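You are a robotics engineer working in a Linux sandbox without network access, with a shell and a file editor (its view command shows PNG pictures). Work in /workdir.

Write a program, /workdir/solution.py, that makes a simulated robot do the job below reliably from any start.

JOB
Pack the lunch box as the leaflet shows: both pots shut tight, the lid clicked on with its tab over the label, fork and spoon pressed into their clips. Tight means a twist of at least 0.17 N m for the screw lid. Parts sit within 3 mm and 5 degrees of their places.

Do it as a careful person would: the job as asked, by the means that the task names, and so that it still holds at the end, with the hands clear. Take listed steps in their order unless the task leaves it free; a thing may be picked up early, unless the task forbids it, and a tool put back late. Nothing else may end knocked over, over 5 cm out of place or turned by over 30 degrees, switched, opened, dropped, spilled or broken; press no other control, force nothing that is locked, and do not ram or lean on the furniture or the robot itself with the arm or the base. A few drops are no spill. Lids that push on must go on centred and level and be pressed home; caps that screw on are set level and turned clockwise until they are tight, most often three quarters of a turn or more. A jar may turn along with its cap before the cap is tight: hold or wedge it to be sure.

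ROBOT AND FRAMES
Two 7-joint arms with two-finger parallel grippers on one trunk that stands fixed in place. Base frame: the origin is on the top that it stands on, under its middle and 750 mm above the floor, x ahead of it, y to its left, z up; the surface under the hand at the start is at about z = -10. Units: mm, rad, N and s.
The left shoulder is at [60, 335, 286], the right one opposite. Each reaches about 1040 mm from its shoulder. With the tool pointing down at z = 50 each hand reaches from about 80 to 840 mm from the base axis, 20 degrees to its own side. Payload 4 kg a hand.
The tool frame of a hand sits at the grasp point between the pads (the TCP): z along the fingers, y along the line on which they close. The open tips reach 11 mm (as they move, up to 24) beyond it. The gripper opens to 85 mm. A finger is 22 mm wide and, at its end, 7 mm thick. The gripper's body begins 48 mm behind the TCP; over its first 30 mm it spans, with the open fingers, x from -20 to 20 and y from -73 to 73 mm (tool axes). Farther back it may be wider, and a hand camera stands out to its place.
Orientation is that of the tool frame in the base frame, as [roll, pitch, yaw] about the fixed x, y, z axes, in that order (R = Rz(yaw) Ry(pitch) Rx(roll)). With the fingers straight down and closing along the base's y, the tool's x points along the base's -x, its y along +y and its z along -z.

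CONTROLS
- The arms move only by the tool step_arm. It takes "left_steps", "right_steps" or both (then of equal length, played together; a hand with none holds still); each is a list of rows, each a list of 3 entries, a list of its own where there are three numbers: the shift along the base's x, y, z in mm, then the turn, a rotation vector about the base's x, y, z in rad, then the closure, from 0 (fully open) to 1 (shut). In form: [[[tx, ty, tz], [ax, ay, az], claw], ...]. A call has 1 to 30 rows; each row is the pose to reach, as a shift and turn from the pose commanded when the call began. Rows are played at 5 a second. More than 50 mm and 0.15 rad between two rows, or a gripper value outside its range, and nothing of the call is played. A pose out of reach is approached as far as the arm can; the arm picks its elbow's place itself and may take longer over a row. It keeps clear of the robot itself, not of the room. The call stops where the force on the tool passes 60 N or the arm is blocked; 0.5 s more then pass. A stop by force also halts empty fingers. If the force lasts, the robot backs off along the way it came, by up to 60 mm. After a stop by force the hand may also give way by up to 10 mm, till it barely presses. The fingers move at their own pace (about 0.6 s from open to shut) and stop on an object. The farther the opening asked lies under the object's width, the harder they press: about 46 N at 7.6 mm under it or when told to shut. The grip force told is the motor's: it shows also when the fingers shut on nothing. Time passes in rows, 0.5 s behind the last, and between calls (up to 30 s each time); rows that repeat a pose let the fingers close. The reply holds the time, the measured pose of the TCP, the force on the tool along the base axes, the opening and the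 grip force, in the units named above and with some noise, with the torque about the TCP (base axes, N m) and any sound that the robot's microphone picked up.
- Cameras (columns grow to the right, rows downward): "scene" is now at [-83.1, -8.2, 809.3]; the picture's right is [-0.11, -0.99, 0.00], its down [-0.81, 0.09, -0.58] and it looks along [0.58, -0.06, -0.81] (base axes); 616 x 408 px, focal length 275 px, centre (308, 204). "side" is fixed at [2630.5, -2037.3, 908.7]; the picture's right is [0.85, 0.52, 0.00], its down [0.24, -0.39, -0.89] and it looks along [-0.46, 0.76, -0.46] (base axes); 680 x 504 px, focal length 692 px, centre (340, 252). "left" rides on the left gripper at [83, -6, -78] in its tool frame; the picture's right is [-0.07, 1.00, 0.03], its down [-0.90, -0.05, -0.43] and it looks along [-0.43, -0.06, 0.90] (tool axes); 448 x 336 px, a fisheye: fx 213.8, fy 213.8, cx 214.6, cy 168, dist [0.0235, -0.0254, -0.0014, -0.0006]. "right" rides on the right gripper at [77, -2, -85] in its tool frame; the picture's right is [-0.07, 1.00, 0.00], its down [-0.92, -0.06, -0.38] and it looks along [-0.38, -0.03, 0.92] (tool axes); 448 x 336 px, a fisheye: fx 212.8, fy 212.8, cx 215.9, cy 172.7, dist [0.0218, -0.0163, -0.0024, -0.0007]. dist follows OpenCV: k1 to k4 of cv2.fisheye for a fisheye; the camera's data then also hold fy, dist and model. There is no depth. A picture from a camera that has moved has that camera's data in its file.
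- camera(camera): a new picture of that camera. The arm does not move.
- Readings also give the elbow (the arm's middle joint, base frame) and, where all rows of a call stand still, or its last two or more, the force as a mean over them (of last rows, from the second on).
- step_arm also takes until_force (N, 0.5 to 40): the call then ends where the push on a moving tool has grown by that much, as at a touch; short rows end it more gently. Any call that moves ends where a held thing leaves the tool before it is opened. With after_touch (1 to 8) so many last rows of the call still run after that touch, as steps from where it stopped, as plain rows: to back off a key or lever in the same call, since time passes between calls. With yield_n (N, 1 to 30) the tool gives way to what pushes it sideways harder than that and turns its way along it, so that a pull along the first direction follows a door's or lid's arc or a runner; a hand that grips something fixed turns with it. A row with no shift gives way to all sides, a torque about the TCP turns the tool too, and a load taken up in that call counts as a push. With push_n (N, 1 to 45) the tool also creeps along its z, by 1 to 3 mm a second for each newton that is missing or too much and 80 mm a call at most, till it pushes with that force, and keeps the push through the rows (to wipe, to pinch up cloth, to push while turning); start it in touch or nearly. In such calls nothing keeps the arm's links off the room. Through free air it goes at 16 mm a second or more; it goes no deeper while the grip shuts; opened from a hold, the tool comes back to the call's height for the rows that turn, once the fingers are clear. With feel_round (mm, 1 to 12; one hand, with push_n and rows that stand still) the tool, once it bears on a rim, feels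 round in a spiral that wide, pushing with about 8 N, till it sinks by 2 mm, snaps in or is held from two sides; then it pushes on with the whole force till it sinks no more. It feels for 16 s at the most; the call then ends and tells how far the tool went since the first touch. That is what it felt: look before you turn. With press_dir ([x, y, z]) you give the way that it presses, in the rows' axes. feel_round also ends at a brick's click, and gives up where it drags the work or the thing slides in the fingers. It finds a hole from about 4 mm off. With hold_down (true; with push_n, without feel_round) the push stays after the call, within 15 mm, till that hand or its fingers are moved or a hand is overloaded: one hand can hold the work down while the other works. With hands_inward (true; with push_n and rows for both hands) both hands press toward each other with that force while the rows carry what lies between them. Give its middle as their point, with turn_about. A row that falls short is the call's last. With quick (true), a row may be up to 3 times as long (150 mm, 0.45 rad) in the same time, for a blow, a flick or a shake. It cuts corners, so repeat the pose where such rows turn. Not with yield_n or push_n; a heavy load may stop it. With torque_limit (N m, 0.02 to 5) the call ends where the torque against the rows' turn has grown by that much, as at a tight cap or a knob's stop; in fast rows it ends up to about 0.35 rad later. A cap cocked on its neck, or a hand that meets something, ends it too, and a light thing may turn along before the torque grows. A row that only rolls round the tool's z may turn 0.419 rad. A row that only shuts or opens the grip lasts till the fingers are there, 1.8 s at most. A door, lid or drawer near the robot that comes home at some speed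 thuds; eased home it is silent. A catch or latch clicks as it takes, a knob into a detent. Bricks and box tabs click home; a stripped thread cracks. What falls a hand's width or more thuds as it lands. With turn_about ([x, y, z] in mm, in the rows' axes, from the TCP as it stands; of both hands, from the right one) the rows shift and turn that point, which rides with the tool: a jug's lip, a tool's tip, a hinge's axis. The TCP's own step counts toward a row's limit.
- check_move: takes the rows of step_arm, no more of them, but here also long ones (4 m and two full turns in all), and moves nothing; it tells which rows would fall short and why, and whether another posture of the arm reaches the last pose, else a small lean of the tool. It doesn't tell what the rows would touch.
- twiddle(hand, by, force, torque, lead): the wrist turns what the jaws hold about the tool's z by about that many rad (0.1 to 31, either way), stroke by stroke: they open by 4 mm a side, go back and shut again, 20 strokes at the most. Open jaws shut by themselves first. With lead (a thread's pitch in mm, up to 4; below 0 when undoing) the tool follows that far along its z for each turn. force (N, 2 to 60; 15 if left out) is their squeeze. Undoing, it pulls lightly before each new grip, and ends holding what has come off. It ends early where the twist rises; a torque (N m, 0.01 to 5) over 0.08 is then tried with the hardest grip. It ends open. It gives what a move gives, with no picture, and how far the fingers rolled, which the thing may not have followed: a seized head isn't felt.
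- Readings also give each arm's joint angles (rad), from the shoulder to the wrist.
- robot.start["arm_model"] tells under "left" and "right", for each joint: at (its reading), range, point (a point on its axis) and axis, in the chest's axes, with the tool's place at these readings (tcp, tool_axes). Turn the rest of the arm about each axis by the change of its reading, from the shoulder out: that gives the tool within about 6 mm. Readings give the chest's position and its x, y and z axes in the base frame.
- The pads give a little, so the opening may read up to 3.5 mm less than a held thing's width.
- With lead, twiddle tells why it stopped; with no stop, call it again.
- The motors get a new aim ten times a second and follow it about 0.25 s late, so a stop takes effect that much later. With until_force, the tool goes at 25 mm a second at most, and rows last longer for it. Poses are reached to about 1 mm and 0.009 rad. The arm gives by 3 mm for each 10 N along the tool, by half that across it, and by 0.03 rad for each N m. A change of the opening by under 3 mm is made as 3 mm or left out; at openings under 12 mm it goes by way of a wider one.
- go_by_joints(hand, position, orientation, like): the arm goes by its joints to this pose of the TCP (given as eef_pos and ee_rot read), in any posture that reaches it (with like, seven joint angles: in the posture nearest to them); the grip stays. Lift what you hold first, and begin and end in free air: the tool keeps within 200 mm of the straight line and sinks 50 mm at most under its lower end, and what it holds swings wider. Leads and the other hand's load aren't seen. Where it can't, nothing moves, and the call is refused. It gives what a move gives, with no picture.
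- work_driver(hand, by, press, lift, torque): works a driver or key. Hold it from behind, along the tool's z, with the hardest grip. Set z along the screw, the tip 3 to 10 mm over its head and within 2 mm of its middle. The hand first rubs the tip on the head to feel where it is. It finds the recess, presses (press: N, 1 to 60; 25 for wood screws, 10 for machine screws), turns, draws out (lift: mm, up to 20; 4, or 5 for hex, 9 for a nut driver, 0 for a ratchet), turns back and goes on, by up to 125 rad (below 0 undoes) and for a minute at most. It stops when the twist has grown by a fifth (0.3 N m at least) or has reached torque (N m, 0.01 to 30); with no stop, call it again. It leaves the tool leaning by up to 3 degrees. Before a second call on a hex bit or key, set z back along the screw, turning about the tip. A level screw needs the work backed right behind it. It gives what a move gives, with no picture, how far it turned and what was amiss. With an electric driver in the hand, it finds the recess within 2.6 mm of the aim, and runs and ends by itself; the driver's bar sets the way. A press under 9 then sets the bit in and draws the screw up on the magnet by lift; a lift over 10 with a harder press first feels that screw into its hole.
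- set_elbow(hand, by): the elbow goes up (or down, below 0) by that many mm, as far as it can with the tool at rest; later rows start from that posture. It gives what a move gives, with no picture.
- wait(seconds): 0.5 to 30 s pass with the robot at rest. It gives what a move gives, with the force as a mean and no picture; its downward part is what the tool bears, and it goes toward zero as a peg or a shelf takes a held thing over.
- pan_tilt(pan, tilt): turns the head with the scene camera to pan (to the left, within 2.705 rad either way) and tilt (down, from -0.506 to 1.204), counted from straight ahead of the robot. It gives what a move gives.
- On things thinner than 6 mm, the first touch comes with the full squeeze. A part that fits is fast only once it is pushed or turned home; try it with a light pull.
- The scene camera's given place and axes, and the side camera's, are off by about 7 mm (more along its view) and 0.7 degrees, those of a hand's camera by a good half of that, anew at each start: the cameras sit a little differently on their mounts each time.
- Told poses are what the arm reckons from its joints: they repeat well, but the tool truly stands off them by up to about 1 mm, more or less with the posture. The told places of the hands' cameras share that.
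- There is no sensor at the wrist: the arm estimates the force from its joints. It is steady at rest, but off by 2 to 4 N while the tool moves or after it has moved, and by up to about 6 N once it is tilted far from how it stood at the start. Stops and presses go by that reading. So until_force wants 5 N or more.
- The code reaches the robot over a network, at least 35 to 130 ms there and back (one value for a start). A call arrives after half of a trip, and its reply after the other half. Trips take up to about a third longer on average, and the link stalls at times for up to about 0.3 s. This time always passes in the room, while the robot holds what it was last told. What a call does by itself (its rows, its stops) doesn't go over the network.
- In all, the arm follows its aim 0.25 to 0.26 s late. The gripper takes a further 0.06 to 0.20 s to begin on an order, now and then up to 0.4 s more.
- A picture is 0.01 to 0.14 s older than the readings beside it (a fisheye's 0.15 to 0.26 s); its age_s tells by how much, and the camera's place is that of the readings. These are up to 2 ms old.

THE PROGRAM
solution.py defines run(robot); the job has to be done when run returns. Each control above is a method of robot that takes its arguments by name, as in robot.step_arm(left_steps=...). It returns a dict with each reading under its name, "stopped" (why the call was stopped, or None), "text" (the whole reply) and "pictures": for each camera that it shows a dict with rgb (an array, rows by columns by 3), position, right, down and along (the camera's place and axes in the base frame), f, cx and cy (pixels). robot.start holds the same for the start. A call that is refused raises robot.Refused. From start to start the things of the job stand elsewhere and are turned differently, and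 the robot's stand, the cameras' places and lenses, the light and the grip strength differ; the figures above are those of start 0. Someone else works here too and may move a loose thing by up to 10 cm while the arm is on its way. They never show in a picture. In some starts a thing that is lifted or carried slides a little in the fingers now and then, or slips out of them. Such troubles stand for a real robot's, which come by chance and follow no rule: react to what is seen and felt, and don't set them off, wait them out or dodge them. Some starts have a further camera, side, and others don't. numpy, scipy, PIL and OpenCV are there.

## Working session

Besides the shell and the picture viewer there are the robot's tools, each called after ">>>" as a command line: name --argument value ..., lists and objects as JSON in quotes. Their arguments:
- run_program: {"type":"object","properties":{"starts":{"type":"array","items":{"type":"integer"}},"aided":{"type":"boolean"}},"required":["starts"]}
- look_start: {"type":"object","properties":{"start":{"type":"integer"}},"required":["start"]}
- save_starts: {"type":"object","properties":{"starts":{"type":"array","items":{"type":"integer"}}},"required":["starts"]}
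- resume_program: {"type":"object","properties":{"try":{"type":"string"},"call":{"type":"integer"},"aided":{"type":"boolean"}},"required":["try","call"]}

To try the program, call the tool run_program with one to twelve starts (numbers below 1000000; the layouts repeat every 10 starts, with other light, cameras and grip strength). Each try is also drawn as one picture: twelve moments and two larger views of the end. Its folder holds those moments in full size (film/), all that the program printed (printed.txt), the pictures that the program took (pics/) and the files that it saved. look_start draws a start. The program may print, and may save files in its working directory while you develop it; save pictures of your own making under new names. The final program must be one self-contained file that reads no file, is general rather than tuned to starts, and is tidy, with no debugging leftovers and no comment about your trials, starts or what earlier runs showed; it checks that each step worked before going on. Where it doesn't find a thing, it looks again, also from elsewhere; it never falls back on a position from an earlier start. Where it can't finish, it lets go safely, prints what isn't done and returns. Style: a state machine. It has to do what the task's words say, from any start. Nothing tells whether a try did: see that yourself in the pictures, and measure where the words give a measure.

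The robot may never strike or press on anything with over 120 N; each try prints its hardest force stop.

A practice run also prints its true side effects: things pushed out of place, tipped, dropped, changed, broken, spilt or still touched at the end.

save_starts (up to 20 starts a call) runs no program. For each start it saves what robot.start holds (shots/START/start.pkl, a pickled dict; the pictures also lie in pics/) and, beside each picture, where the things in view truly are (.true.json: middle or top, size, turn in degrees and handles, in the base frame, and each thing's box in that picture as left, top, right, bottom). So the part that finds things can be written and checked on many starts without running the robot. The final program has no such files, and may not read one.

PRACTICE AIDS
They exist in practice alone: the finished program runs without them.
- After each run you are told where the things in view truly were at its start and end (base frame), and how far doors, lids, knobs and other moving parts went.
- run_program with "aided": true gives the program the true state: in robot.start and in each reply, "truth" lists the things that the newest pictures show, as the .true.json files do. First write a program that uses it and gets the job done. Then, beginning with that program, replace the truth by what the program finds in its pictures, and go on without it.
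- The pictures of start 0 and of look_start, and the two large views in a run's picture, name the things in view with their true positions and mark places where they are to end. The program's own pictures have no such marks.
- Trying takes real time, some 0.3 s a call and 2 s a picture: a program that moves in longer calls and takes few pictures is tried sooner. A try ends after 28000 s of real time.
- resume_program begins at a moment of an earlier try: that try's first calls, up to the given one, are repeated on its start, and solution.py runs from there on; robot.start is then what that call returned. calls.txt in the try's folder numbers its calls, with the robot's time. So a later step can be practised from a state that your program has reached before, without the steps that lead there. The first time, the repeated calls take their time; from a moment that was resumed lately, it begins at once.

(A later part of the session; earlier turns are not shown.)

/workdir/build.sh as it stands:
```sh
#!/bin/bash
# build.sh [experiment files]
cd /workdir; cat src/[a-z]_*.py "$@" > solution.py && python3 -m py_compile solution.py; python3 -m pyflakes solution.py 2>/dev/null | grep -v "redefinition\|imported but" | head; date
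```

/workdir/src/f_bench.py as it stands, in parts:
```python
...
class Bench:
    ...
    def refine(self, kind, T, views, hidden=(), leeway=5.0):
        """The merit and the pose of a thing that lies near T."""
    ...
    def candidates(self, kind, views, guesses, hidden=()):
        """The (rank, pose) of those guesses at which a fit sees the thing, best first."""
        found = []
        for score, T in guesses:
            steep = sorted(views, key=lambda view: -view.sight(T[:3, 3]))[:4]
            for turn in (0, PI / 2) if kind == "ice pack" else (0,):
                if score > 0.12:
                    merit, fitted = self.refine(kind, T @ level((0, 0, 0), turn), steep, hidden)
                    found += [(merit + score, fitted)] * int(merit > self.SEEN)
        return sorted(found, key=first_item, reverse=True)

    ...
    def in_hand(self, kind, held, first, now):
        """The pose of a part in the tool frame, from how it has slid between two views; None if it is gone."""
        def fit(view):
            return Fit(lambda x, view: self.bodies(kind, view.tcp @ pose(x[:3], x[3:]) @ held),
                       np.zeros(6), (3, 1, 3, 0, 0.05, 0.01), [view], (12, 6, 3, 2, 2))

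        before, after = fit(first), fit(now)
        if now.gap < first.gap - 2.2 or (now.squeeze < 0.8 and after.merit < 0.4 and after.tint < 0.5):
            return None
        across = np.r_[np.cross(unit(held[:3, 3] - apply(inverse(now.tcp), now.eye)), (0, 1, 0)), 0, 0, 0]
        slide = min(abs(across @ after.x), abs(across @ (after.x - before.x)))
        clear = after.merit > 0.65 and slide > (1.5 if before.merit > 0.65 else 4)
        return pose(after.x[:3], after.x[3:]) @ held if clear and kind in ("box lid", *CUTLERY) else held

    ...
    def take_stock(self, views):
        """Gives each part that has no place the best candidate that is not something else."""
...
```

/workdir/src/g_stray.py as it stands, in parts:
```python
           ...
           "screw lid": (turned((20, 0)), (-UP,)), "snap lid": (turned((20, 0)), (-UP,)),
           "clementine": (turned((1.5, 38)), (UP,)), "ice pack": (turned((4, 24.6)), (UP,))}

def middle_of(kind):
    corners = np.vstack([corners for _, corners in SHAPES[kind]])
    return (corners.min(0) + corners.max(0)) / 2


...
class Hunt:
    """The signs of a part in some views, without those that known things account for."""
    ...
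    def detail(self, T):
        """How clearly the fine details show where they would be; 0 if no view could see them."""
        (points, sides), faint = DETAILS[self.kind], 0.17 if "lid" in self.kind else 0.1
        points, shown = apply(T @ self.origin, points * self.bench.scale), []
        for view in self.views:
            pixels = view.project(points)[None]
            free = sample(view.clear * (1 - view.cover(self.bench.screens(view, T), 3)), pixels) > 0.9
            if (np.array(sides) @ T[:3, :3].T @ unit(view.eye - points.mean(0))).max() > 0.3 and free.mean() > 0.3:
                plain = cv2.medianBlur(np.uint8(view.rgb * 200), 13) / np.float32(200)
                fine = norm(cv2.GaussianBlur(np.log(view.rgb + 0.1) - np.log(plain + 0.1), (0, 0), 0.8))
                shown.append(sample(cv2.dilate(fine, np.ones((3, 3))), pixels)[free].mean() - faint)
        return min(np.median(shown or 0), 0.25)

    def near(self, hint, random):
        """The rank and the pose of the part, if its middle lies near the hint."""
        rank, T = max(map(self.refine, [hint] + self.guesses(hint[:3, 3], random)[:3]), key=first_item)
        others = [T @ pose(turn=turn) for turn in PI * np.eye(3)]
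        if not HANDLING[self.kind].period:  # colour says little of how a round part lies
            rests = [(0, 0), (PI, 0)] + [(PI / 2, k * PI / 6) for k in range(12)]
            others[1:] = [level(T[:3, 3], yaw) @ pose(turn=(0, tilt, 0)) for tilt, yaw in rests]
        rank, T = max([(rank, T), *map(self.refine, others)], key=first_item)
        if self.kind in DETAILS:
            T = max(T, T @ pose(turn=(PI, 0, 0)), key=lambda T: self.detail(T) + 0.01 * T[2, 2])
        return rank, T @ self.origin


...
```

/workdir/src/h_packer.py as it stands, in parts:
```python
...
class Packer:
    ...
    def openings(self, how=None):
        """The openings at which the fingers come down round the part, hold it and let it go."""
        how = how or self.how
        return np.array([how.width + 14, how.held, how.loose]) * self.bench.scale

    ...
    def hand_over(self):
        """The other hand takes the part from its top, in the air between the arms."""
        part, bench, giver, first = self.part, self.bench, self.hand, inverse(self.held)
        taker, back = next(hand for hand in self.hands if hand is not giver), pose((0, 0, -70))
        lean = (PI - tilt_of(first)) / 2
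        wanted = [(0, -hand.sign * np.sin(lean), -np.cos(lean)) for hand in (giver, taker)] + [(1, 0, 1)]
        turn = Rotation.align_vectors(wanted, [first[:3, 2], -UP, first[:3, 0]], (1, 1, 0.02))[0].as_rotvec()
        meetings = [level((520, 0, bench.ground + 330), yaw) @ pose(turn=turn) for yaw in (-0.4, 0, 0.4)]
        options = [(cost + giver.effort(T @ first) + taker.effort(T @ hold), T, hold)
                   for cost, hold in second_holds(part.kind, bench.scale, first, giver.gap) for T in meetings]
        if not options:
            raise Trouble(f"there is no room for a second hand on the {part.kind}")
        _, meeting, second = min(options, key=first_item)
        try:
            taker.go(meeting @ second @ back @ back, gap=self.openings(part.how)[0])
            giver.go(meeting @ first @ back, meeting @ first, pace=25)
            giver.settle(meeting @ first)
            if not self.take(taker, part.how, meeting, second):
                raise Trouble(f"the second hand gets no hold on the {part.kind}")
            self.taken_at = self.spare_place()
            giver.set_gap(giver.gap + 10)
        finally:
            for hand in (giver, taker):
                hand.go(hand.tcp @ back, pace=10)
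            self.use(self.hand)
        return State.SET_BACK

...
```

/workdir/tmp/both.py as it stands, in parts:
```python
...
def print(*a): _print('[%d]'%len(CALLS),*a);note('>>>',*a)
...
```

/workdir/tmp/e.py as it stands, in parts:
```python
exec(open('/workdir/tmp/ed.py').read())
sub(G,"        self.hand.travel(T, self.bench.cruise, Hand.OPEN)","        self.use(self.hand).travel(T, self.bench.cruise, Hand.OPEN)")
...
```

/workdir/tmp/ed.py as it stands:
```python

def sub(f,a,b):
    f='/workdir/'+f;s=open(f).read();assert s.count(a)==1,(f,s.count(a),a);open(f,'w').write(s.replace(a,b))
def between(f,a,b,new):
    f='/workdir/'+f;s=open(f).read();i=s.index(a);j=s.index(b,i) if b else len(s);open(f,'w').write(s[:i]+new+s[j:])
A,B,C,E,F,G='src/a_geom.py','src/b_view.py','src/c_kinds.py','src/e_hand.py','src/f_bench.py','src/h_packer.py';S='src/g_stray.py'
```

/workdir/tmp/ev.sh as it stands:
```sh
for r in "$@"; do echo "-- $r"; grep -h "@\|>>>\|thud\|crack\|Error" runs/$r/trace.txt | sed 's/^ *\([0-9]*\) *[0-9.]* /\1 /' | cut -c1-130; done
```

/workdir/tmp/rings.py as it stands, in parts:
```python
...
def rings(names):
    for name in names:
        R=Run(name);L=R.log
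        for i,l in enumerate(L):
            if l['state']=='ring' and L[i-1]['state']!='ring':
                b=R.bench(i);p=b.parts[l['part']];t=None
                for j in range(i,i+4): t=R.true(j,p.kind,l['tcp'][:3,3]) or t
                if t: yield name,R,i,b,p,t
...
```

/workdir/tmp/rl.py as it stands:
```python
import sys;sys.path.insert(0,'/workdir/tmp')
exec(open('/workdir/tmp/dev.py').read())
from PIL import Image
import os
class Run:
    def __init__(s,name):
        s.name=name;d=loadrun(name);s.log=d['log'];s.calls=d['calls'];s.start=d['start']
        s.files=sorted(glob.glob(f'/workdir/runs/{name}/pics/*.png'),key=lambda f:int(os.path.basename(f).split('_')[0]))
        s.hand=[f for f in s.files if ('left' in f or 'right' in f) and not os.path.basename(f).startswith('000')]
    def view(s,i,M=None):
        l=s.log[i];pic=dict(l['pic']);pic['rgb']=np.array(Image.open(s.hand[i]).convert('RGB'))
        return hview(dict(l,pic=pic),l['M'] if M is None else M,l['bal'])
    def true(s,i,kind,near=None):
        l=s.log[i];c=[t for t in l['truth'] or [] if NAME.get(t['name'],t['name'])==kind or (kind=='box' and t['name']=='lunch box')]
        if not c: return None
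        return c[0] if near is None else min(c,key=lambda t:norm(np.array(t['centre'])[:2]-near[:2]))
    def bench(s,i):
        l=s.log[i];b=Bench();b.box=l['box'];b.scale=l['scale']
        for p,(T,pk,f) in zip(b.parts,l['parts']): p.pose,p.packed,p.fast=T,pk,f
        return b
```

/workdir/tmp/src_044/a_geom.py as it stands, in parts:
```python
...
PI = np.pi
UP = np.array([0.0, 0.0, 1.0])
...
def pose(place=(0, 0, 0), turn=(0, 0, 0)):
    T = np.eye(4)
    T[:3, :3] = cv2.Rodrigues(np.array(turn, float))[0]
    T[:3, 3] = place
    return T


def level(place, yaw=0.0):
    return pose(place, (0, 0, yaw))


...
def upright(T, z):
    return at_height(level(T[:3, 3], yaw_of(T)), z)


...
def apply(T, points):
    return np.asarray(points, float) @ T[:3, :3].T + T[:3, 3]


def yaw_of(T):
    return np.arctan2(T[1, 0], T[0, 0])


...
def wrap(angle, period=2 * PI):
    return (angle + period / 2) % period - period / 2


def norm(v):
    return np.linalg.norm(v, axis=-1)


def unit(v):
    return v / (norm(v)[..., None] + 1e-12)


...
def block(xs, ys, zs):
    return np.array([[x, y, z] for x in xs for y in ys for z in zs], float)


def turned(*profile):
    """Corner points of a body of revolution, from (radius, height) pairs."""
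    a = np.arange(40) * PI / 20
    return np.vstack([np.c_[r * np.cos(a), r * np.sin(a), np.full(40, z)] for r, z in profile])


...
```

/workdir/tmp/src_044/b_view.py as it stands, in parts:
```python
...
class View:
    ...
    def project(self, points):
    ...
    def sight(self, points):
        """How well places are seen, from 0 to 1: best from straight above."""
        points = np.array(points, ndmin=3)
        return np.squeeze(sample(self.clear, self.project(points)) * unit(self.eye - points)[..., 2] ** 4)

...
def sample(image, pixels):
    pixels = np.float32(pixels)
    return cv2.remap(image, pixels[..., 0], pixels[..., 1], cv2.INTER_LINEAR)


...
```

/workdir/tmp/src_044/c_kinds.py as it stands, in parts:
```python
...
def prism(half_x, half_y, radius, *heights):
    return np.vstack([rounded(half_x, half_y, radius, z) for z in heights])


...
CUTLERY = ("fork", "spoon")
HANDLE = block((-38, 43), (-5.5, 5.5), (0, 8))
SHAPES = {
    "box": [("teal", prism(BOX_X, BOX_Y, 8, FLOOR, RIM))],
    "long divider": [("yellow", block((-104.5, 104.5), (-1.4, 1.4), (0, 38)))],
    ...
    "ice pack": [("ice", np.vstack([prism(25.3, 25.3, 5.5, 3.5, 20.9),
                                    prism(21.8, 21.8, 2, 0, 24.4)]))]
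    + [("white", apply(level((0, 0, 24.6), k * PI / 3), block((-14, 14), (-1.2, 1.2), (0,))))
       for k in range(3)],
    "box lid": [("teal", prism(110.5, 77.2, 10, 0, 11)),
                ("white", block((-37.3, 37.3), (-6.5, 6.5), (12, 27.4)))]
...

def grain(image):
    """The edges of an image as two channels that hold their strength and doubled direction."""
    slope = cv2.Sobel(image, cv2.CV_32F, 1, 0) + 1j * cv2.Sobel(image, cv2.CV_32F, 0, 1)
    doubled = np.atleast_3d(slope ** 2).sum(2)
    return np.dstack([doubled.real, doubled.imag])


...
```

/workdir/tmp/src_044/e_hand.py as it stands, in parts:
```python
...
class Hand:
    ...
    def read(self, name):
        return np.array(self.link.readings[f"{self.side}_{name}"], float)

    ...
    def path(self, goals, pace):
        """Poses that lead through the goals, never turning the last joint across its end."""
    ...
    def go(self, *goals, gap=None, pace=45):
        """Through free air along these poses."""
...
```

```bash
cd /workdir && cp -r src tmp/src_046 && cat > tmp/p1.py <<'EOF'
exec(open('/workdir/tmp/ed.py').read())
sub(C,'''                                    prism(21.8, 21.8, 2, 0, 24.4)]))]
    + [("white", apply(level((0, 0, 24.6), k * PI / 3), block((-14, 14), (-1.2, 1.2), (0,))))
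       for k in range(3)],
''','''                                    prism(21.8, 21.8, 2, 0, 24.4)]))],
''')
sub(C,'''HANDLE = block((-38, 43), (-5.5, 5.5), (0, 8))
''','''HANDLE = block((-38, 43), (-5.5, 5.5), (0, 8))
STAR = turned((9, 24.6), (12, 24.6))  # two rings that cross the six arms of the ice pack's star
''')
sub(C,'''def grain(image):
''','''def star_in(view, rings):
    """How clearly the star shows on these rings, up to 1; negative if it is turned by a right angle."""
    waves = np.fft.rfft(sample(view.rgb, view.project(rings.reshape(2, -1, 3)))[..., 0].mean(0))
    return waves[6].real / (norm(abs(waves[3:])) + 0.05)


def grain(image):
''')
sub(F,'''            steep = sorted(views, key=lambda view: -view.sight(T[:3, 3]))[:4]
            for turn in (0, PI / 2) if kind == "ice pack" else (0,):
                if score > 0.12:
                    merit, fitted = self.refine(kind, T @ level((0, 0, 0), turn), steep, hidden)
                    found += [(merit + score, fitted)] * int(merit > self.SEEN)
''','''            if score < 0.12:
                continue
            steep = sorted(views, key=lambda view: -view.sight(T[:3, 3]))[:4]
            merit, T = self.refine(kind, T, steep, hidden)
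            if kind == "ice pack":
                star = max((star_in(view, apply(T, STAR * self.scale)) for view in steep), key=abs)
                merit, T = merit * (abs(star) > 0.45), T @ level((0, 0, 0), PI / 2 * (star < 0))
            if merit > self.SEEN:
                found.append((merit + score, T))
''')
sub(F,'''        if now.gap < first.gap - 2.2 or (now.squeeze < 0.8 and after.merit < 0.4 and after.tint < 0.5):
            return None
''','''        closed_in = now.gap < first.gap - 2.2 and (now.gap < 1 or after.merit < 0.4)
        if closed_in or (now.squeeze < 0.8 and after.merit < 0.4 and after.tint < 0.5):
            return None
''')
sub(S,'''"ice pack": (turned((4, 24.6)), (UP,))}''','''"ice pack": (STAR, (UP,))}''')
sub(S,'''            if (np.array(sides) @ T[:3, :3].T @ unit(view.eye - points.mean(0))).max() > 0.3 and free.mean() > 0.3:
                plain = cv2.medianBlur(np.uint8(view.rgb * 200), 13) / np.float32(200)
''','''            if (np.array(sides) @ T[:3, :3].T @ unit(view.eye - points.mean(0))).max() < 0.3 or free.mean() < 0.3:
                continue
            if self.kind == "ice pack":
                shown.append((star_in(view, points) - 0.3) / 2)
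            else:
                plain = cv2.medianBlur(np.uint8(view.rgb * 200), 13) / np.float32(200)
''')
sub(S,'''            T = max(T, T @ pose(turn=(PI, 0, 0)), key=lambda T: self.detail(T) + 0.01 * T[2, 2])
''','''            ways = product((0, PI), (0, PI / 2) if self.kind == "ice pack" else (0,))
            T = max((T @ pose(turn=(roll, 0, 0)) @ level((0, 0, 0), yaw) for roll, yaw in ways),
                    key=lambda T: self.detail(T) + 0.01 * T[2, 2])
''')
sub(G,'''            taker.go(meeting @ second @ back @ back, gap=self.openings(part.how)[0])
            giver.go(meeting @ first @ back, meeting @ first, pace=25)
''','''            giver.go(meeting @ first @ back @ back, pace=25)
            taker.go(meeting @ second @ back @ back, gap=self.openings(part.how)[0])
            giver.go(meeting @ first, pace=25)
''')
EOF
python3 tmp/p1.py && cat > tmp/t3.py <<'E'
exec(open('/workdir/tmp/rl.py').read())
from multiprocessing import Pool
def one(name):
    try: R=Run(name)
    except Exception as e: return []
    if len(R.hand)!=len(R.log): return []
    I=[i for i,l in enumerate(R.log) if l.get('state')=='take_stock'][:8]
    if len(I)<8 or I[-1]+1>=len(R.log): return []
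    b=R.bench(I[-1]+1);ref=[p.pose for p in b.parts];views=[R.view(i) for i in I]
    if ref[11] is None or ref[6] is None: return []
    b.parts[11].pose=b.parts[6].pose=None
    b.take_stock(views)
    T=b.parts[11].pose;steep=sorted(views,key=lambda v:-v.sight(ref[11][:3,3]))[:4]
    st=np.array([star_in(v,apply(ref[11],STAR*b.scale)) for v in steep])
    if T is None or b.parts[6].pose is None: return [(name,99,99,99,st)]
    return [(name,norm((T-ref[11])[:2,3]),abs(np.degrees(wrap(yaw_of(T)-yaw_of(ref[11]),PI))),norm((b.parts[6].pose-ref[6])[:2,3]),st)]
if __name__=='__main__':
    names=sorted(os.path.basename(os.path.dirname(f)) for f in glob.glob('/workdir/runs/0[2-4]*/log.pkl'))
    res=sum(Pool(2).map(one,names),[]);print(len(res))
    for x in res:
        if x[1]>1.5 or x[2]>2 or x[3]>1 or x[4].max()<.7: print(x)
    R=Run('046_start409')
    for a,z in ((645,661),(691,708),(743,760),(793,808),(847,863),(895,911)):
        I=[i for i,l in enumerate(R.log) if a<=l['n']<=z];b=R.bench(I[-1]+1);p=b.parts[11];hint=p.pose@pose(middle_of('ice pack'));p.pose=None
        vs=[R.view(i) for i in I];h=Hunt(b,'ice pack',vs);r,Q=h.near(pose(hint[:3,3]+(8,8,0)),np.random.default_rng(0))
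        U=upright(Q,b.ground)
        print(a,round(r,2),Q[:3,2],np.array([star_in(v,apply(U,STAR*b.scale)) for v in vs]))
E
time python3 tmp/t3.py
```

```text
110
('027_start40', 99, 99, 99, array([ 0.35, -0.06,  0.16, -0.  ], dtype=float32))
('027_start46', 99, 99, 99, array([-0.2 ,  0.05, -0.05, -0.07], dtype=float32))
('027_start47', 99, 99, 99, array([-0.07,  0.14,  0.04,  0.06], dtype=float32))
645 1.61 [0.02 0.02 1.  ] [0.85 0.85 0.85 0.82 0.65 0.69 0.88 0.92]
691 1.7 [-0.01 -0.01 -1.  ] [-0.12  0.11 -0.    0.38  0.17 -0.19 -0.06  0.12]
743 1.61 [0.01 0.   1.  ] [0.82 0.86 0.9  0.83 0.92 0.85 0.85 0.81]
793 1.68 [ 0.01 -0.01 -1.  ] [-0.08  0.06  0.19  0.08  0.16  0.33  0.05 -0.1 ]
847 1.56 [0. 0. 1.] [0.86 0.87 0.86 0.85 0.71 0.8  0.59 0.92]
895 1.7 [-0.02 -0.   -1.  ] [-0.24 -0.06 -0.02 -0.13  0.1   0.03  0.42  0.07]
real	1m9.678s
user	2m4.008s
sys	0m1.150s
```

```bash
cd /workdir && python3 - <<'EOF'
exec(open('/workdir/tmp/ed.py').read())
sub(F,'''                star = max((star_in(view, apply(T, STAR * self.scale)) for view in steep), key=abs)
                merit, T = merit * (abs(star) > 0.45), T @ level((0, 0, 0), PI / 2 * (star < 0))
''','''                star = np.average([star_in(view, apply(T, STAR * self.scale)) for view in steep],
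                                  weights=[view.sight(T[:3, 3]) + 1e-6 for view in steep])
                merit, T = merit * (abs(star) > 0.35), T @ level((0, 0, 0), PI / 2 * (star < 0))
''')
EOF
python3 tmp/t3.py | head -5; for r in 40 46 47; do head -8 runs/027_start$r/trace.txt | cut -c1-140; done; cat tmp/mkresume.py; cat exp/drops3.py
```

```text
110
('027_start40', 99, 99, 99, array([ 0.35, -0.06,  0.16, -0.  ], dtype=float32))
('027_start46', 99, 99, 99, array([-0.2 ,  0.05, -0.05, -0.07], dtype=float32))
('027_start47', 99, 99, 99, array([-0.07,  0.14,  0.04,  0.06], dtype=float32))
645 1.61 [0.02 0.02 1.  ] [0.85 0.85 0.85 0.82 0.65 0.69 0.88 0.92]
   4   16.5 find_box left 
  22   50.5    touch left 5.66
  42   88.5    touch right 4.96
  43   89.9 calibrate m 89 94 89 94 [ 483.96 -130.34    1.44] 1.0021738672625817 [(array([-0.04, -2.08,  6.29,  0.  ,  0.  ,  0.71]), array(
  46   93.7 find_label right 
  63  127.8 take_stock []
  63  127.8 == LOCATE long divider
  67  148.4 locate left m 97 6 true-est [-0.  -0.7 -0.5] yaw 0.4 tilt 0 gap 85.2 0.0 w -0.3
   4   16.2 find_box left 
  21   51.0    touch left 5.26
  42   89.7    touch right 5.46
  43   91.1 calibrate m 94 97 93 97 [434.68 -54.11   1.49] 0.9969443163286277 [(array([ 2.54, -1.28,  0.74,  0.93, -0.05, -0.31]), array([0.
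  46   94.8 find_label right 
  64  130.2 take_stock []
  64  130.2 == LOCATE long divider
  68  150.0 locate left m 81 8 true-est [-0.4 -0.5 -0.6] yaw -0.3 tilt 0 gap 85.3 0.1 w 0.1
   4   16.8 find_box left 
  21   50.6    touch left 8.76
  41   88.8    touch right 9.06
  42   90.2 calibrate m 86 87 87 87 [462.91 -32.75   5.04] 1.0359117542773868 [(array([-3.39,  0.35, -7.6 ,  0.83, -0.65,  0.47]), array([0.
  45   94.2 find_label right 
  63  129.1 take_stock []
  63  129.1 == LOCATE long divider
  67  147.6 locate left m 99 3 true-est [ 0.6 -0.5 -0.3] yaw 0.4 tilt 0 gap 85.0 0.0 w -0.6
# mkresume.py RUN CALL -> exp/resume.py ; goes on with TAKE_STOCK from the first logged picture after CALL
exec(open('/workdir/tmp/rl.py').read())
import base64,zlib
R=Run(sys.argv[1]);n=int(sys.argv[2]);l=next(l for l in R.log if l['n']>n)
first=next(x for x in R.log if x['state']=='locate')
hands={s:[(x['M'],x['bal']) for x in R.log if x['side']==s][-1] for s in('left','right')}
st=pickle.load(open('/workdir/shots/0/start.pkl','rb'))
D=dict(box=l['box'],scale=l['scale'],parts=l['parts'],part=l['part'],first=(first['box'],first['parts']),hands=hands,model=st['arm_model'])
open('/workdir/exp/resume.py','w').write('''
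import base64
D=pickle.loads(zlib.decompress(base64.b64decode(%r)))
_li=Link.__init__
def li(self,robot): _li(self,robot);self.readings.setdefault('arm_model',D['model'])
Link.__init__=li
def find_box(self):
    b=self.bench;b.scale=D['scale'];b.box=D['first'][0]
    for p,(T,k,f) in zip(b.parts,D['first'][1]): p.pose=T
    b.mark_places();b.box=D['box']
    for p,(T,k,f) in zip(b.parts,D['parts']): p.pose,p.packed,p.fast=T,k,f
    for h in self.hands: h.mount_error,h.balance=D['hands'][h.side]
    self.hand=min(self.hands,key=lambda h:h.tcp[2,3])
    self.part=b.parts[D['part']];self.part.astray=not self.part.packed;self.part.tries=1;self.ready=True;self.looks=1
    return State.TAKE_STOCK
Packer.find_box=find_box
_ch=Packer.choose
def choose(self):
    s=_ch(self)
    return State.FINISH if self.bench.parts.index(self.part)>D['part'] and not self.part.astray else s
Packer.choose=choose
_tu=Bench.turn_up
def turn_up(self,p,T):
    _tu(self,p,T);C=apply(T,middle_of(p.kind)*self.scale)
    note('@ found',p.kind,apply(inverse(self.box),C).round(),'axis',(self.box[:3,:3].T@T[:3,2]).round(1),versus(p.kind,T,self.box),'astray'*int(p.astray))
Bench.turn_up=turn_up
'''%base64.b64encode(zlib.compress(pickle.dumps(D))))
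open('/workdir/exp/resume.py','a').write('''
_plan=Packer.plan_retrieval
def plan(self):
    r=_plan(self);note('@ plan',r[0].side,'w',r[1].width,'lean %d askew %d'%(np.degrees(PI-tilt_of(self.part.pose@r[2])),np.degrees(PI-tilt_of(r[2]))));return r
Packer.plan_retrieval=plan
''')

# recovery test: drop chosen parts once, then let the program go on
_carry=Packer.carry;DROPPED=set()
def carry(self):
    b=self.bench;p=self.part;h=self.hand;k=b.parts.index(p);seed=int(abs(b.first_place[0,3])*1000);rng=np.random.default_rng(seed+k)
    if k not in DROPPED and ((k+seed)%EVERY==0 if EVERY else k in WHICH[seed%len(WHICH)]):
        DROPPED.add(k);self.state='drop'
        height=b.skyline+10+h.tcp[2,3]-(h.tcp@self.held)[2,3]
        over=at_height(self.best_target(h,inverse(self.held),b.goal(p))[1],height)
        h.go(at_height(h.tcp,height),pace=14);top=h.tcp
        if TILT and k<13:
            h.go(hand_pose(top[:3,3]*(.6,.6,1)+b.beside(210,0)*(.4,.4,0)+(0,0,25),h.bearing(top[:3,3]))@pose(turn=(rng.choice([-1,1])*.6,0,0) if p.how.width<20 else (0,0,0)));p.how.width>20 and h.line(difference(h.tcp,h.tcp@pose(turn=(0,0,h.sign*1.2))),9);p.how.width>20 and h.line(difference(h.tcp,h.tcp@pose(turn=(0,1.3+.45*('lid' in p.kind),0)))+(0,0,40*('lid' in p.kind),0,0,0),13);over=pose((over-top)[:3,3])@h.tcp
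        poses=h.path([over],30);o=h.tcp;n=max(1,int(len(poses)*rng.uniform(*(WHERE if k<13 else (.3,1.)))))
        rows=[[list(map(float,s[:3])),list(map(float,s[3:])),float(1-(h.asked if i<n else min(self.openings()[0]+14,85))/85)] for i,s in enumerate([difference(o,T) for T in poses[:n]+[poses[n-1]]*3])]
        self.link.call('step_arm',**{h.side+'_steps':rows[:30]});h.set_gap(h.asked);h.go(hand_pose(h.tcp[:3,3],yaw_of(h.tcp)));note('@ dropped',p.kind)
    return _carry(self)
Packer.carry=carry
_turn_up=Bench.turn_up
def turn_up(self,p,T):
    _turn_up(self,p,T);C=T@pose(middle_of(p.kind)*self.scale)
    c=[t for l in LOG[-8:] for t in l['truth'] or [] if NAME.get(t['name'],t['name'])==p.kind]
    t=c and min(c,key=lambda t:norm(C[:3,3]-t['centre']))
    note('@ found',p.kind,apply(inverse(self.box),C[:3,3]).round(),'tilt %d'%np.degrees(tilt_of(T)),t and ('true %d e%.0f'%(t['tilt'],norm(C[:3,3]-t['centre']))),'astray'*p.astray,'packed'*bool(p.packed))
Bench.turn_up=turn_up
_plan=Packer.plan_retrieval
def plan(self):
    r=_plan(self);note('@ plan',r[0].side,'w',r[1].width,'lean %d askew %d'%(np.degrees(PI-tilt_of(self.part.pose@r[2])),np.degrees(PI-tilt_of(r[2]))));return r
Packer.plan_retrieval=plan
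Packer.MOST_TROUBLES=14
_print=lambda *a:None
EVERY=3;WHICH=[];TILT=0;WHERE=(.45,1.0)
```

```bash
cd /workdir && cat > tmp/t4.py <<'E'
exec(open('/workdir/tmp/rl.py').read())
for name in ('027_start40','027_start46','027_start47'):
    R=Run(name);I=[i for i,l in enumerate(R.log) if l.get('state')=='take_stock'][:8]
    b=R.bench(I[-1]+1);views=[R.view(i) for i in I]
    for p in b.parts: p.pose=None
    b.take_stock(views)
    t=[R.true(i,'ice pack') for i in I]
    print(name,[p.kind for p in b.parts if p.pose is None],[x['centre'] for x in t if x][:1],[R.log[i]['side'][0] for i in I],len([l for l in R.log[:40] if l.get('state')=='take_stock']))
E
python3 tmp/t4.py; python3 tmp/mkresume.py 046_start409 690 && ./build.sh exp/log.py exp/resume.py
```

```text
027_start40 [] [[349.0, 205.0, 14.0]] ['r', 'r', 'r', 'r', 'l', 'l', 'l', 'l'] 8
027_start46 [] [[266.0, 253.0, 14.0]] ['r', 'r', 'r', 'r', 'l', 'l', 'l', 'l'] 8
027_start47 [] [[397.0, 321.0, 18.0]] ['r', 'r', 'r', 'r', 'l', 'l', 'l', 'l'] 8
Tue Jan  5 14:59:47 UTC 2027
```

>>> resume_program --try "046_start409" --call 690

```text
start 409: the program ran to its end; ended at 1334 s after 137 calls; force stops 0; side effects: none; picture: runs/047_start409/film.png
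truly, at the start (base frame, mm): long divider middle [323.0, -18.0, 27.0], turned -102.0 degrees; short divider middle [531.0, -156.0, 27.0], turned 50.0 degrees; short divider middle [574.0, -2.0, 27.0], turned 83.0 degrees; dip pot middle [373.0, 119.0, 26.0], turned -29.0 degrees; raisin pot middle [479.0, 296.0, 26.0], turned 83.0 degrees; baking cup middle [516.0, 101.0, 19.0], turned 78.0 degrees; mini quiche middle [383.0, 201.0, 21.0], turned -67.0 degrees; baking cup middle [533.0, 182.0, 19.0], turned 78.0 degrees; mini quiche middle [535.0, 254.0, 21.0], turned 73.0 degrees; clementine middle [407.0, 280.0, 28.0], turned 75.0 degrees; ice pack middle [599.0, 153.0, 20.0], turned 165.0 degrees; snap lid middle [469.0, 206.0, 14.0], turned 100.0 degrees; screw lid middle [442.0, 98.0, 14.0], turned 104.0 degrees; lunch box lid middle [343.0, -280.0, 22.0], turned -112.0 degrees; lunch fork middle [457.0, -317.0, 19.0], turned -102.0 degrees; lunch spoon middle [507.0, -314.0, 20.0], turned 69.0 degrees
truly, at the end (base frame, mm): long divider middle [434.0, -54.0, 31.0], turned -102.0 degrees; short divider middle [427.0, -88.0, 31.0], turned 168.0 degrees; short divider middle [441.0, -20.0, 31.0], turned 168.0 degrees; dip pot middle [383.0, -115.0, 29.0], turned -151.0 degrees; raisin pot middle [454.0, -131.0, 29.0], turned 117.0 degrees; baking cup middle [398.0, -46.0, 23.0], turned 44.0 degrees; mini quiche middle [398.0, -47.0, 28.0], turned 173.0 degrees; baking cup middle [469.0, -62.0, 23.0], turned 158.0 degrees; mini quiche middle [470.0, -62.0, 28.0], turned 28.0 degrees; clementine middle [407.0, 280.0, 28.0], turned 75.0 degrees; ice pack middle [485.0, 7.0, 24.0], turned 79.0 degrees; snap lid middle [383.0, -115.0, 44.0], turned -34.0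 degrees; screw lid middle [454.0, -131.0, 44.0], turned 91.0 degrees; lunch box lid middle [343.0, -280.0, 22.0], turned -112.0 degrees; lunch fork middle [457.0, -317.0, 19.0], turned -102.0 degrees; lunch spoon middle [507.0, -314.0, 20.0], turned 69.0 degrees
[137] Not done: clementine, box lid, fork, spoon
```

```bash
cd /workdir && bash tmp/ev.sh 047_start409; python3 tmp/mkresume.py 044_start303 1128 && ./build.sh exp/log.py exp/resume.py
```

```text
-- 047_start409
34 @ found ice pack [170. -46.  14.] axis [-0.  0. -1.]  astray
34 @ plan left w 51 lean 1 askew 180
83 @ found ice pack [171. -44.  14.] axis [ 0. -0.  1.]  
137 >>> Not done: clementine, box lid, fork, spoon
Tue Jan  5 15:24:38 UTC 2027
```

>>> resume_program --try "044_start303" --call 1128 --aided true

```text
start 303: the program ran to its end; ended at 2301 s after 152 calls; force stops 0; side effects: none; picture: runs/048_start303/film.png
truly, at the start (base frame, mm): long divider middle [348.0, -66.0, 23.0], turned -87.0 degrees; short divider middle [604.0, -157.0, 23.0], turned 109.0 degrees; short divider middle [592.0, 25.0, 23.0], turned 117.0 degrees; dip pot middle [433.0, 273.0, 21.0], turned 133.0 degrees; raisin pot middle [517.0, 298.0, 21.0], turned 26.0 degrees; baking cup middle [512.0, 119.0, 14.0], turned 93.0 degrees; mini quiche middle [360.0, 193.0, 16.0], turned -42.0 degrees; baking cup middle [508.0, 206.0, 14.0], turned 93.0 degrees; mini quiche middle [351.0, 127.0, 16.0], turned 63.0 degrees; clementine middle [349.0, 278.0, 23.0], turned 179.0 degrees; ice pack middle [586.0, 210.0, 16.0], turned 54.0 degrees; snap lid middle [444.0, 188.0, 9.0], turned -160.0 degrees; screw lid middle [414.0, 100.0, 9.0], turned -90.0 degrees; lunch box lid middle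 [436.0, -345.0, 18.0], turned -91.0 degrees; lunch fork middle [552.0, -339.0, 14.0], turned -95.0 degrees; lunch spoon middle [614.0, -332.0, 15.0], turned 84.0 degrees
truly, at the end (base frame, mm): long divider middle [486.0, -12.0, 27.0], turned -84.0 degrees; short divider middle [490.0, -49.0, 27.0], turned -174.0 degrees; short divider middle [482.0, 25.0, 27.0], turned -174.0 degrees; dip pot middle [457.0, -90.0, 25.0], turned 101.0 degrees; raisin pot middle [532.0, -81.0, 25.0], turned 50.0 degrees; baking cup middle [447.0, -15.0, 18.0], turned 27.0 degrees; mini quiche middle [526.0, -7.0, 23.0], turned -59.0 degrees; baking cup middle [526.0, -7.0, 18.0], turned 107.0 degrees; mini quiche middle [448.0, -15.0, 23.0], turned 4.0 degrees; clementine middle [349.0, 278.0, 23.0], turned 179.0 degrees; ice pack middle [516.0, 65.0, 20.0], turned -83.0 degrees; snap lid middle [457.0, -90.0, 41.0], turned -176.0 degrees; screw lid middle [532.0, -81.0, 41.0], turned -43.0 degrees; lunch box lid middle [436.0, -345.0, 18.0], turned -91.0 degrees; lunch fork middle [552.0, -339.0, 14.0], turned -95.0 degrees; lunch spoon middle [614.0, -332.0, 15.0], turned 84.0 degrees
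[152] Not done: clementine, box lid, fork, spoon
```

```bash
cd /workdir && bash tmp/ev.sh 048_start303; python3 tmp/mkresume.py 044_start305 331 && ./build.sh exp/log.py exp/resume.py
```

```text
-- 048_start303
35 @ found ice pack [ 150. -118.   27.] axis [ 1.  -0.2  0. ] true-est [ 12.   -2.6 -12.6] yaw -0.2 tilt 90 astray
35 @ plan left w 24.4 lean 0 askew 90
87 @ found ice pack [221.  97.  13.] axis [-0. -0.  1.] true-est [-1.4 -0.1  0.3] yaw -0.0 tilt 0 
152 >>> Not done: clementine, box lid, fork, spoon
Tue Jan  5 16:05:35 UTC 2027
```

>>> resume_program --try "044_start305" --call 331 --aided true

```text
start 305: the program ran to its end; ended at 1123 s after 272 calls; force stops 0; side effects: none; picture: runs/049_start305/film.png
truly, at the start (base frame, mm): long divider middle [327.0, -14.0, 25.0], turned -82.0 degrees; short divider middle [582.0, -90.0, 25.0], turned -59.0 degrees; short divider middle [570.0, 102.0, 25.0], turned -78.0 degrees; dip pot middle [424.0, 354.0, 23.0], turned 171.0 degrees; raisin pot middle [363.0, 317.0, 23.0], turned 3.0 degrees; baking cup middle [468.0, 180.0, 16.0], turned 98.0 degrees; mini quiche middle [300.0, 311.0, 18.0], turned 127.0 degrees; baking cup middle [456.0, 264.0, 16.0], turned 98.0 degrees; mini quiche middle [312.0, 137.0, 18.0], turned -159.0 degrees; clementine middle [308.0, 227.0, 25.0], turned -172.0 degrees; ice pack middle [529.0, 264.0, 18.0], turned 5.0 degrees; snap lid middle [382.0, 243.0, 11.0], turned 167.0 degrees; screw lid middle [403.0, 163.0, 11.0], turned -8.0 degrees; lunch box lid middle [439.0, -279.0, 20.0], turned -80.0 degrees; lunch fork middle [568.0, -249.0, 16.0], turned -70.0 degrees; lunch spoon middle [605.0, -246.0, 17.0], turned 102.0 degrees
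truly, at the end (base frame, mm): long divider middle [448.0, 1.0, 29.0], turned -83.0 degrees; short divider middle [444.0, 37.0, 29.0], turned 7.0 degrees; short divider middle [452.0, -35.0, 29.0], turned 7.0 degrees; dip pot middle [424.0, 354.0, 23.0], turned 171.0 degrees; raisin pot middle [495.0, -66.0, 27.0], turned -29.0 degrees; baking cup middle [468.0, 180.0, 16.0], turned 98.0 degrees; mini quiche middle [300.0, 311.0, 18.0], turned 127.0 degrees; baking cup middle [456.0, 264.0, 16.0], turned 98.0 degrees; mini quiche middle [312.0, 137.0, 18.0], turned -159.0 degrees; clementine middle [308.0, 227.0, 25.0], turned -172.0 degrees; ice pack middle [529.0, 264.0, 18.0], turned 5.0 degrees; snap lid middle [382.0, 243.0, 11.0], turned 167.0 degrees; screw lid middle [403.0, 163.0, 11.0], turned -8.0 degrees; lunch box lid middle [439.0, -279.0, 20.0], turned -80.0 degrees; lunch fork middle [568.0, -249.0, 16.0], turned -70.0 degrees; lunch spoon middle [605.0, -246.0, 17.0], turned 102.0 degrees
[272] Not done: dip pot, screw lid, snap lid, baking cup, baking cup, quiche, quiche, ice pack, clementine, box lid, fork, spoon
```

```bash
cd /workdir && cut -c1-150 runs/049_start305/trace.txt | grep -v "in hand\|search\|locate"; python3 tmp/mkresume.py 044_start300 471 && ./build.sh exp/log.py exp/resume.py
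```

```text
  18  621.5 take_stock [('raisin pot', '')]
  18  621.5 == SEARCH raisin pot
  87  776.5 @ found raisin pot [-10. -26.  23.] axis [0. 0. 1.] true-est [ 0.1 -0.2 -1.4] yaw 0.0 tilt 0 astray
  87  776.5 @ plan left w 44 lean 45 askew 45
 101  806.2 retrieve left 
 109  820.2 drag left 
 109  820.2 == SEARCH raisin pot
 196  982.7 @ found raisin pot [ -5. -28.  23.] axis [0. 0. 1.] true-est [ 0.4  0.5 -0.7] yaw 0.0 tilt 0 astray
 196  982.7 @ plan left w 44 lean 30 askew 29
 207 1010.1 retrieve left m 98 97
 216 1027.2 set_back left 
 216 1027.2 == SEARCH raisin pot
 235 1067.4 @ found raisin pot [322.  46.  18.] axis [0. 0. 1.] true-est [ 0.2  0.7 -0.3] yaw 0.0 tilt 0 
 235 1067.4 == LOCATE raisin pot
 250 1088.9 grasp left m 83 true-est [-0.7  0.  -0.1] yaw 0.0 tilt 0 gap 44.4 3.3 w -0.1
 256 1097.8 carry left m 73 93 99 99 73 99
 262 1105.3 seat -> RELEASE d [0.49 0.54 0.52] push -0.1 w 0.1 yaw -135
 271 1118.7 check left m 97 89 sho[-0.   2.3]0.3 sho[-0.  2.]0.3 rai[0.5 0.7] true-est [1.  0.6 0.2] yaw 0.0 tilt 0
 271 1118.7 == LOCATE dip pot
 272 1123.1 >>> Not done: dip pot, screw lid, snap lid, baking cup, baking cup, quiche, quiche, ice pack, clementine, box lid, fork, spoon
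 272 1123.1 finish left 
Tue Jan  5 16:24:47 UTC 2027
```

>>> resume_program --try "044_start300" --call 471 --aided true

```text
start 300: the program ran to its end; ended at 1456 s after 328 calls; force stops 0; side effects: none; picture: runs/050_start300/film.png
truly, at the start (base frame, mm): long divider middle [362.0, -115.0, 21.0], turned -71.0 degrees; short divider middle [607.0, -219.0, 21.0], turned 76.0 degrees; short divider middle [596.0, -10.0, 21.0], turned -85.0 degrees; dip pot middle [364.0, 30.0, 19.0], turned 94.0 degrees; raisin pot middle [422.0, 194.0, 19.0], turned -100.0 degrees; baking cup middle [517.0, 42.0, 13.0], turned 94.0 degrees; mini quiche middle [580.0, 109.0, 15.0], turned -102.0 degrees; baking cup middle [511.0, 125.0, 13.0], turned 94.0 degrees; mini quiche middle [368.0, 103.0, 15.0], turned -149.0 degrees; clementine middle [483.0, 206.0, 21.0], turned 29.0 degrees; ice pack middle [349.0, 205.0, 14.0], turned -12.0 degrees; snap lid middle [422.0, 49.0, 7.0], turned -153.0 degrees; screw lid middle [438.0, 110.0, 7.0], turned 60.0 degrees; lunch box lid middle [460.0, -374.0, 16.0], turned -86.0 degrees; lunch fork middle [574.0, -383.0, 13.0], turned -76.0 degrees; lunch spoon middle [628.0, -373.0, 13.0], turned 94.0 degrees
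truly, at the end (base frame, mm): long divider middle [487.0, -128.0, 25.0], turned -86.0 degrees; short divider middle [485.0, -93.0, 25.0], turned 5.0 degrees; short divider middle [490.0, -163.0, 25.0], turned -175.0 degrees; dip pot middle [456.0, -201.0, 23.0], turned 95.0 degrees; raisin pot middle [530.0, -197.0, 23.0], turned -62.0 degrees; baking cup middle [517.0, 42.0, 13.0], turned 94.0 degrees; mini quiche middle [581.0, 109.0, 15.0], turned -102.0 degrees; baking cup middle [511.0, 125.0, 13.0], turned 94.0 degrees; mini quiche middle [368.0, 103.0, 15.0], turned -149.0 degrees; clementine middle [483.0, 206.0, 21.0], turned 29.0 degrees; ice pack middle [349.0, 205.0, 14.0], turned -12.0 degrees; snap lid middle [422.0, 49.0, 7.0], turned -153.0 degrees; screw lid middle [530.0, -197.0, 38.0], turned -171.0 degrees; lunch box lid middle [460.0, -373.0, 16.0], turned -86.0 degrees; lunch fork middle [574.0, -383.0, 13.0], turned -76.0 degrees; lunch spoon middle [628.0, -373.0, 13.0], turned 94.0 degrees
[328] Not done: snap lid, baking cup, baking cup, quiche, quiche, ice pack, clementine, box lid, fork, spoon
```

```bash
cd /workdir && bash tmp/ev.sh 050_start300; ./build.sh exp/log.py
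```

```text
-- 050_start300
89 @ found screw lid [-49. -27.  30.] axis [-1.   0.   0.2] true-est [-1.9  0.6 -5.5] yaw 0.0 tilt 90 astray
89 @ plan right w 11.2 lean 13 askew 90
148 @ found screw lid [314.  46.   7.] axis [ 0. -0. -1.] true-est [ -0.3  -0.1 -12.5] yaw 0.0 tilt 180 astray
148 @ plan left w 48 lean 1 askew 180
196 @ found screw lid [242.  29.   6.] axis [-0.  0.  1.] true-est [-0.7 -0.4 -0.6] yaw 0.0 tilt 0 
328 >>> Not done: snap lid, baking cup, baking cup, quiche, quiche, ice pack, clementine, box lid, fork, spoon
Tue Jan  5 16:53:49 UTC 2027
```

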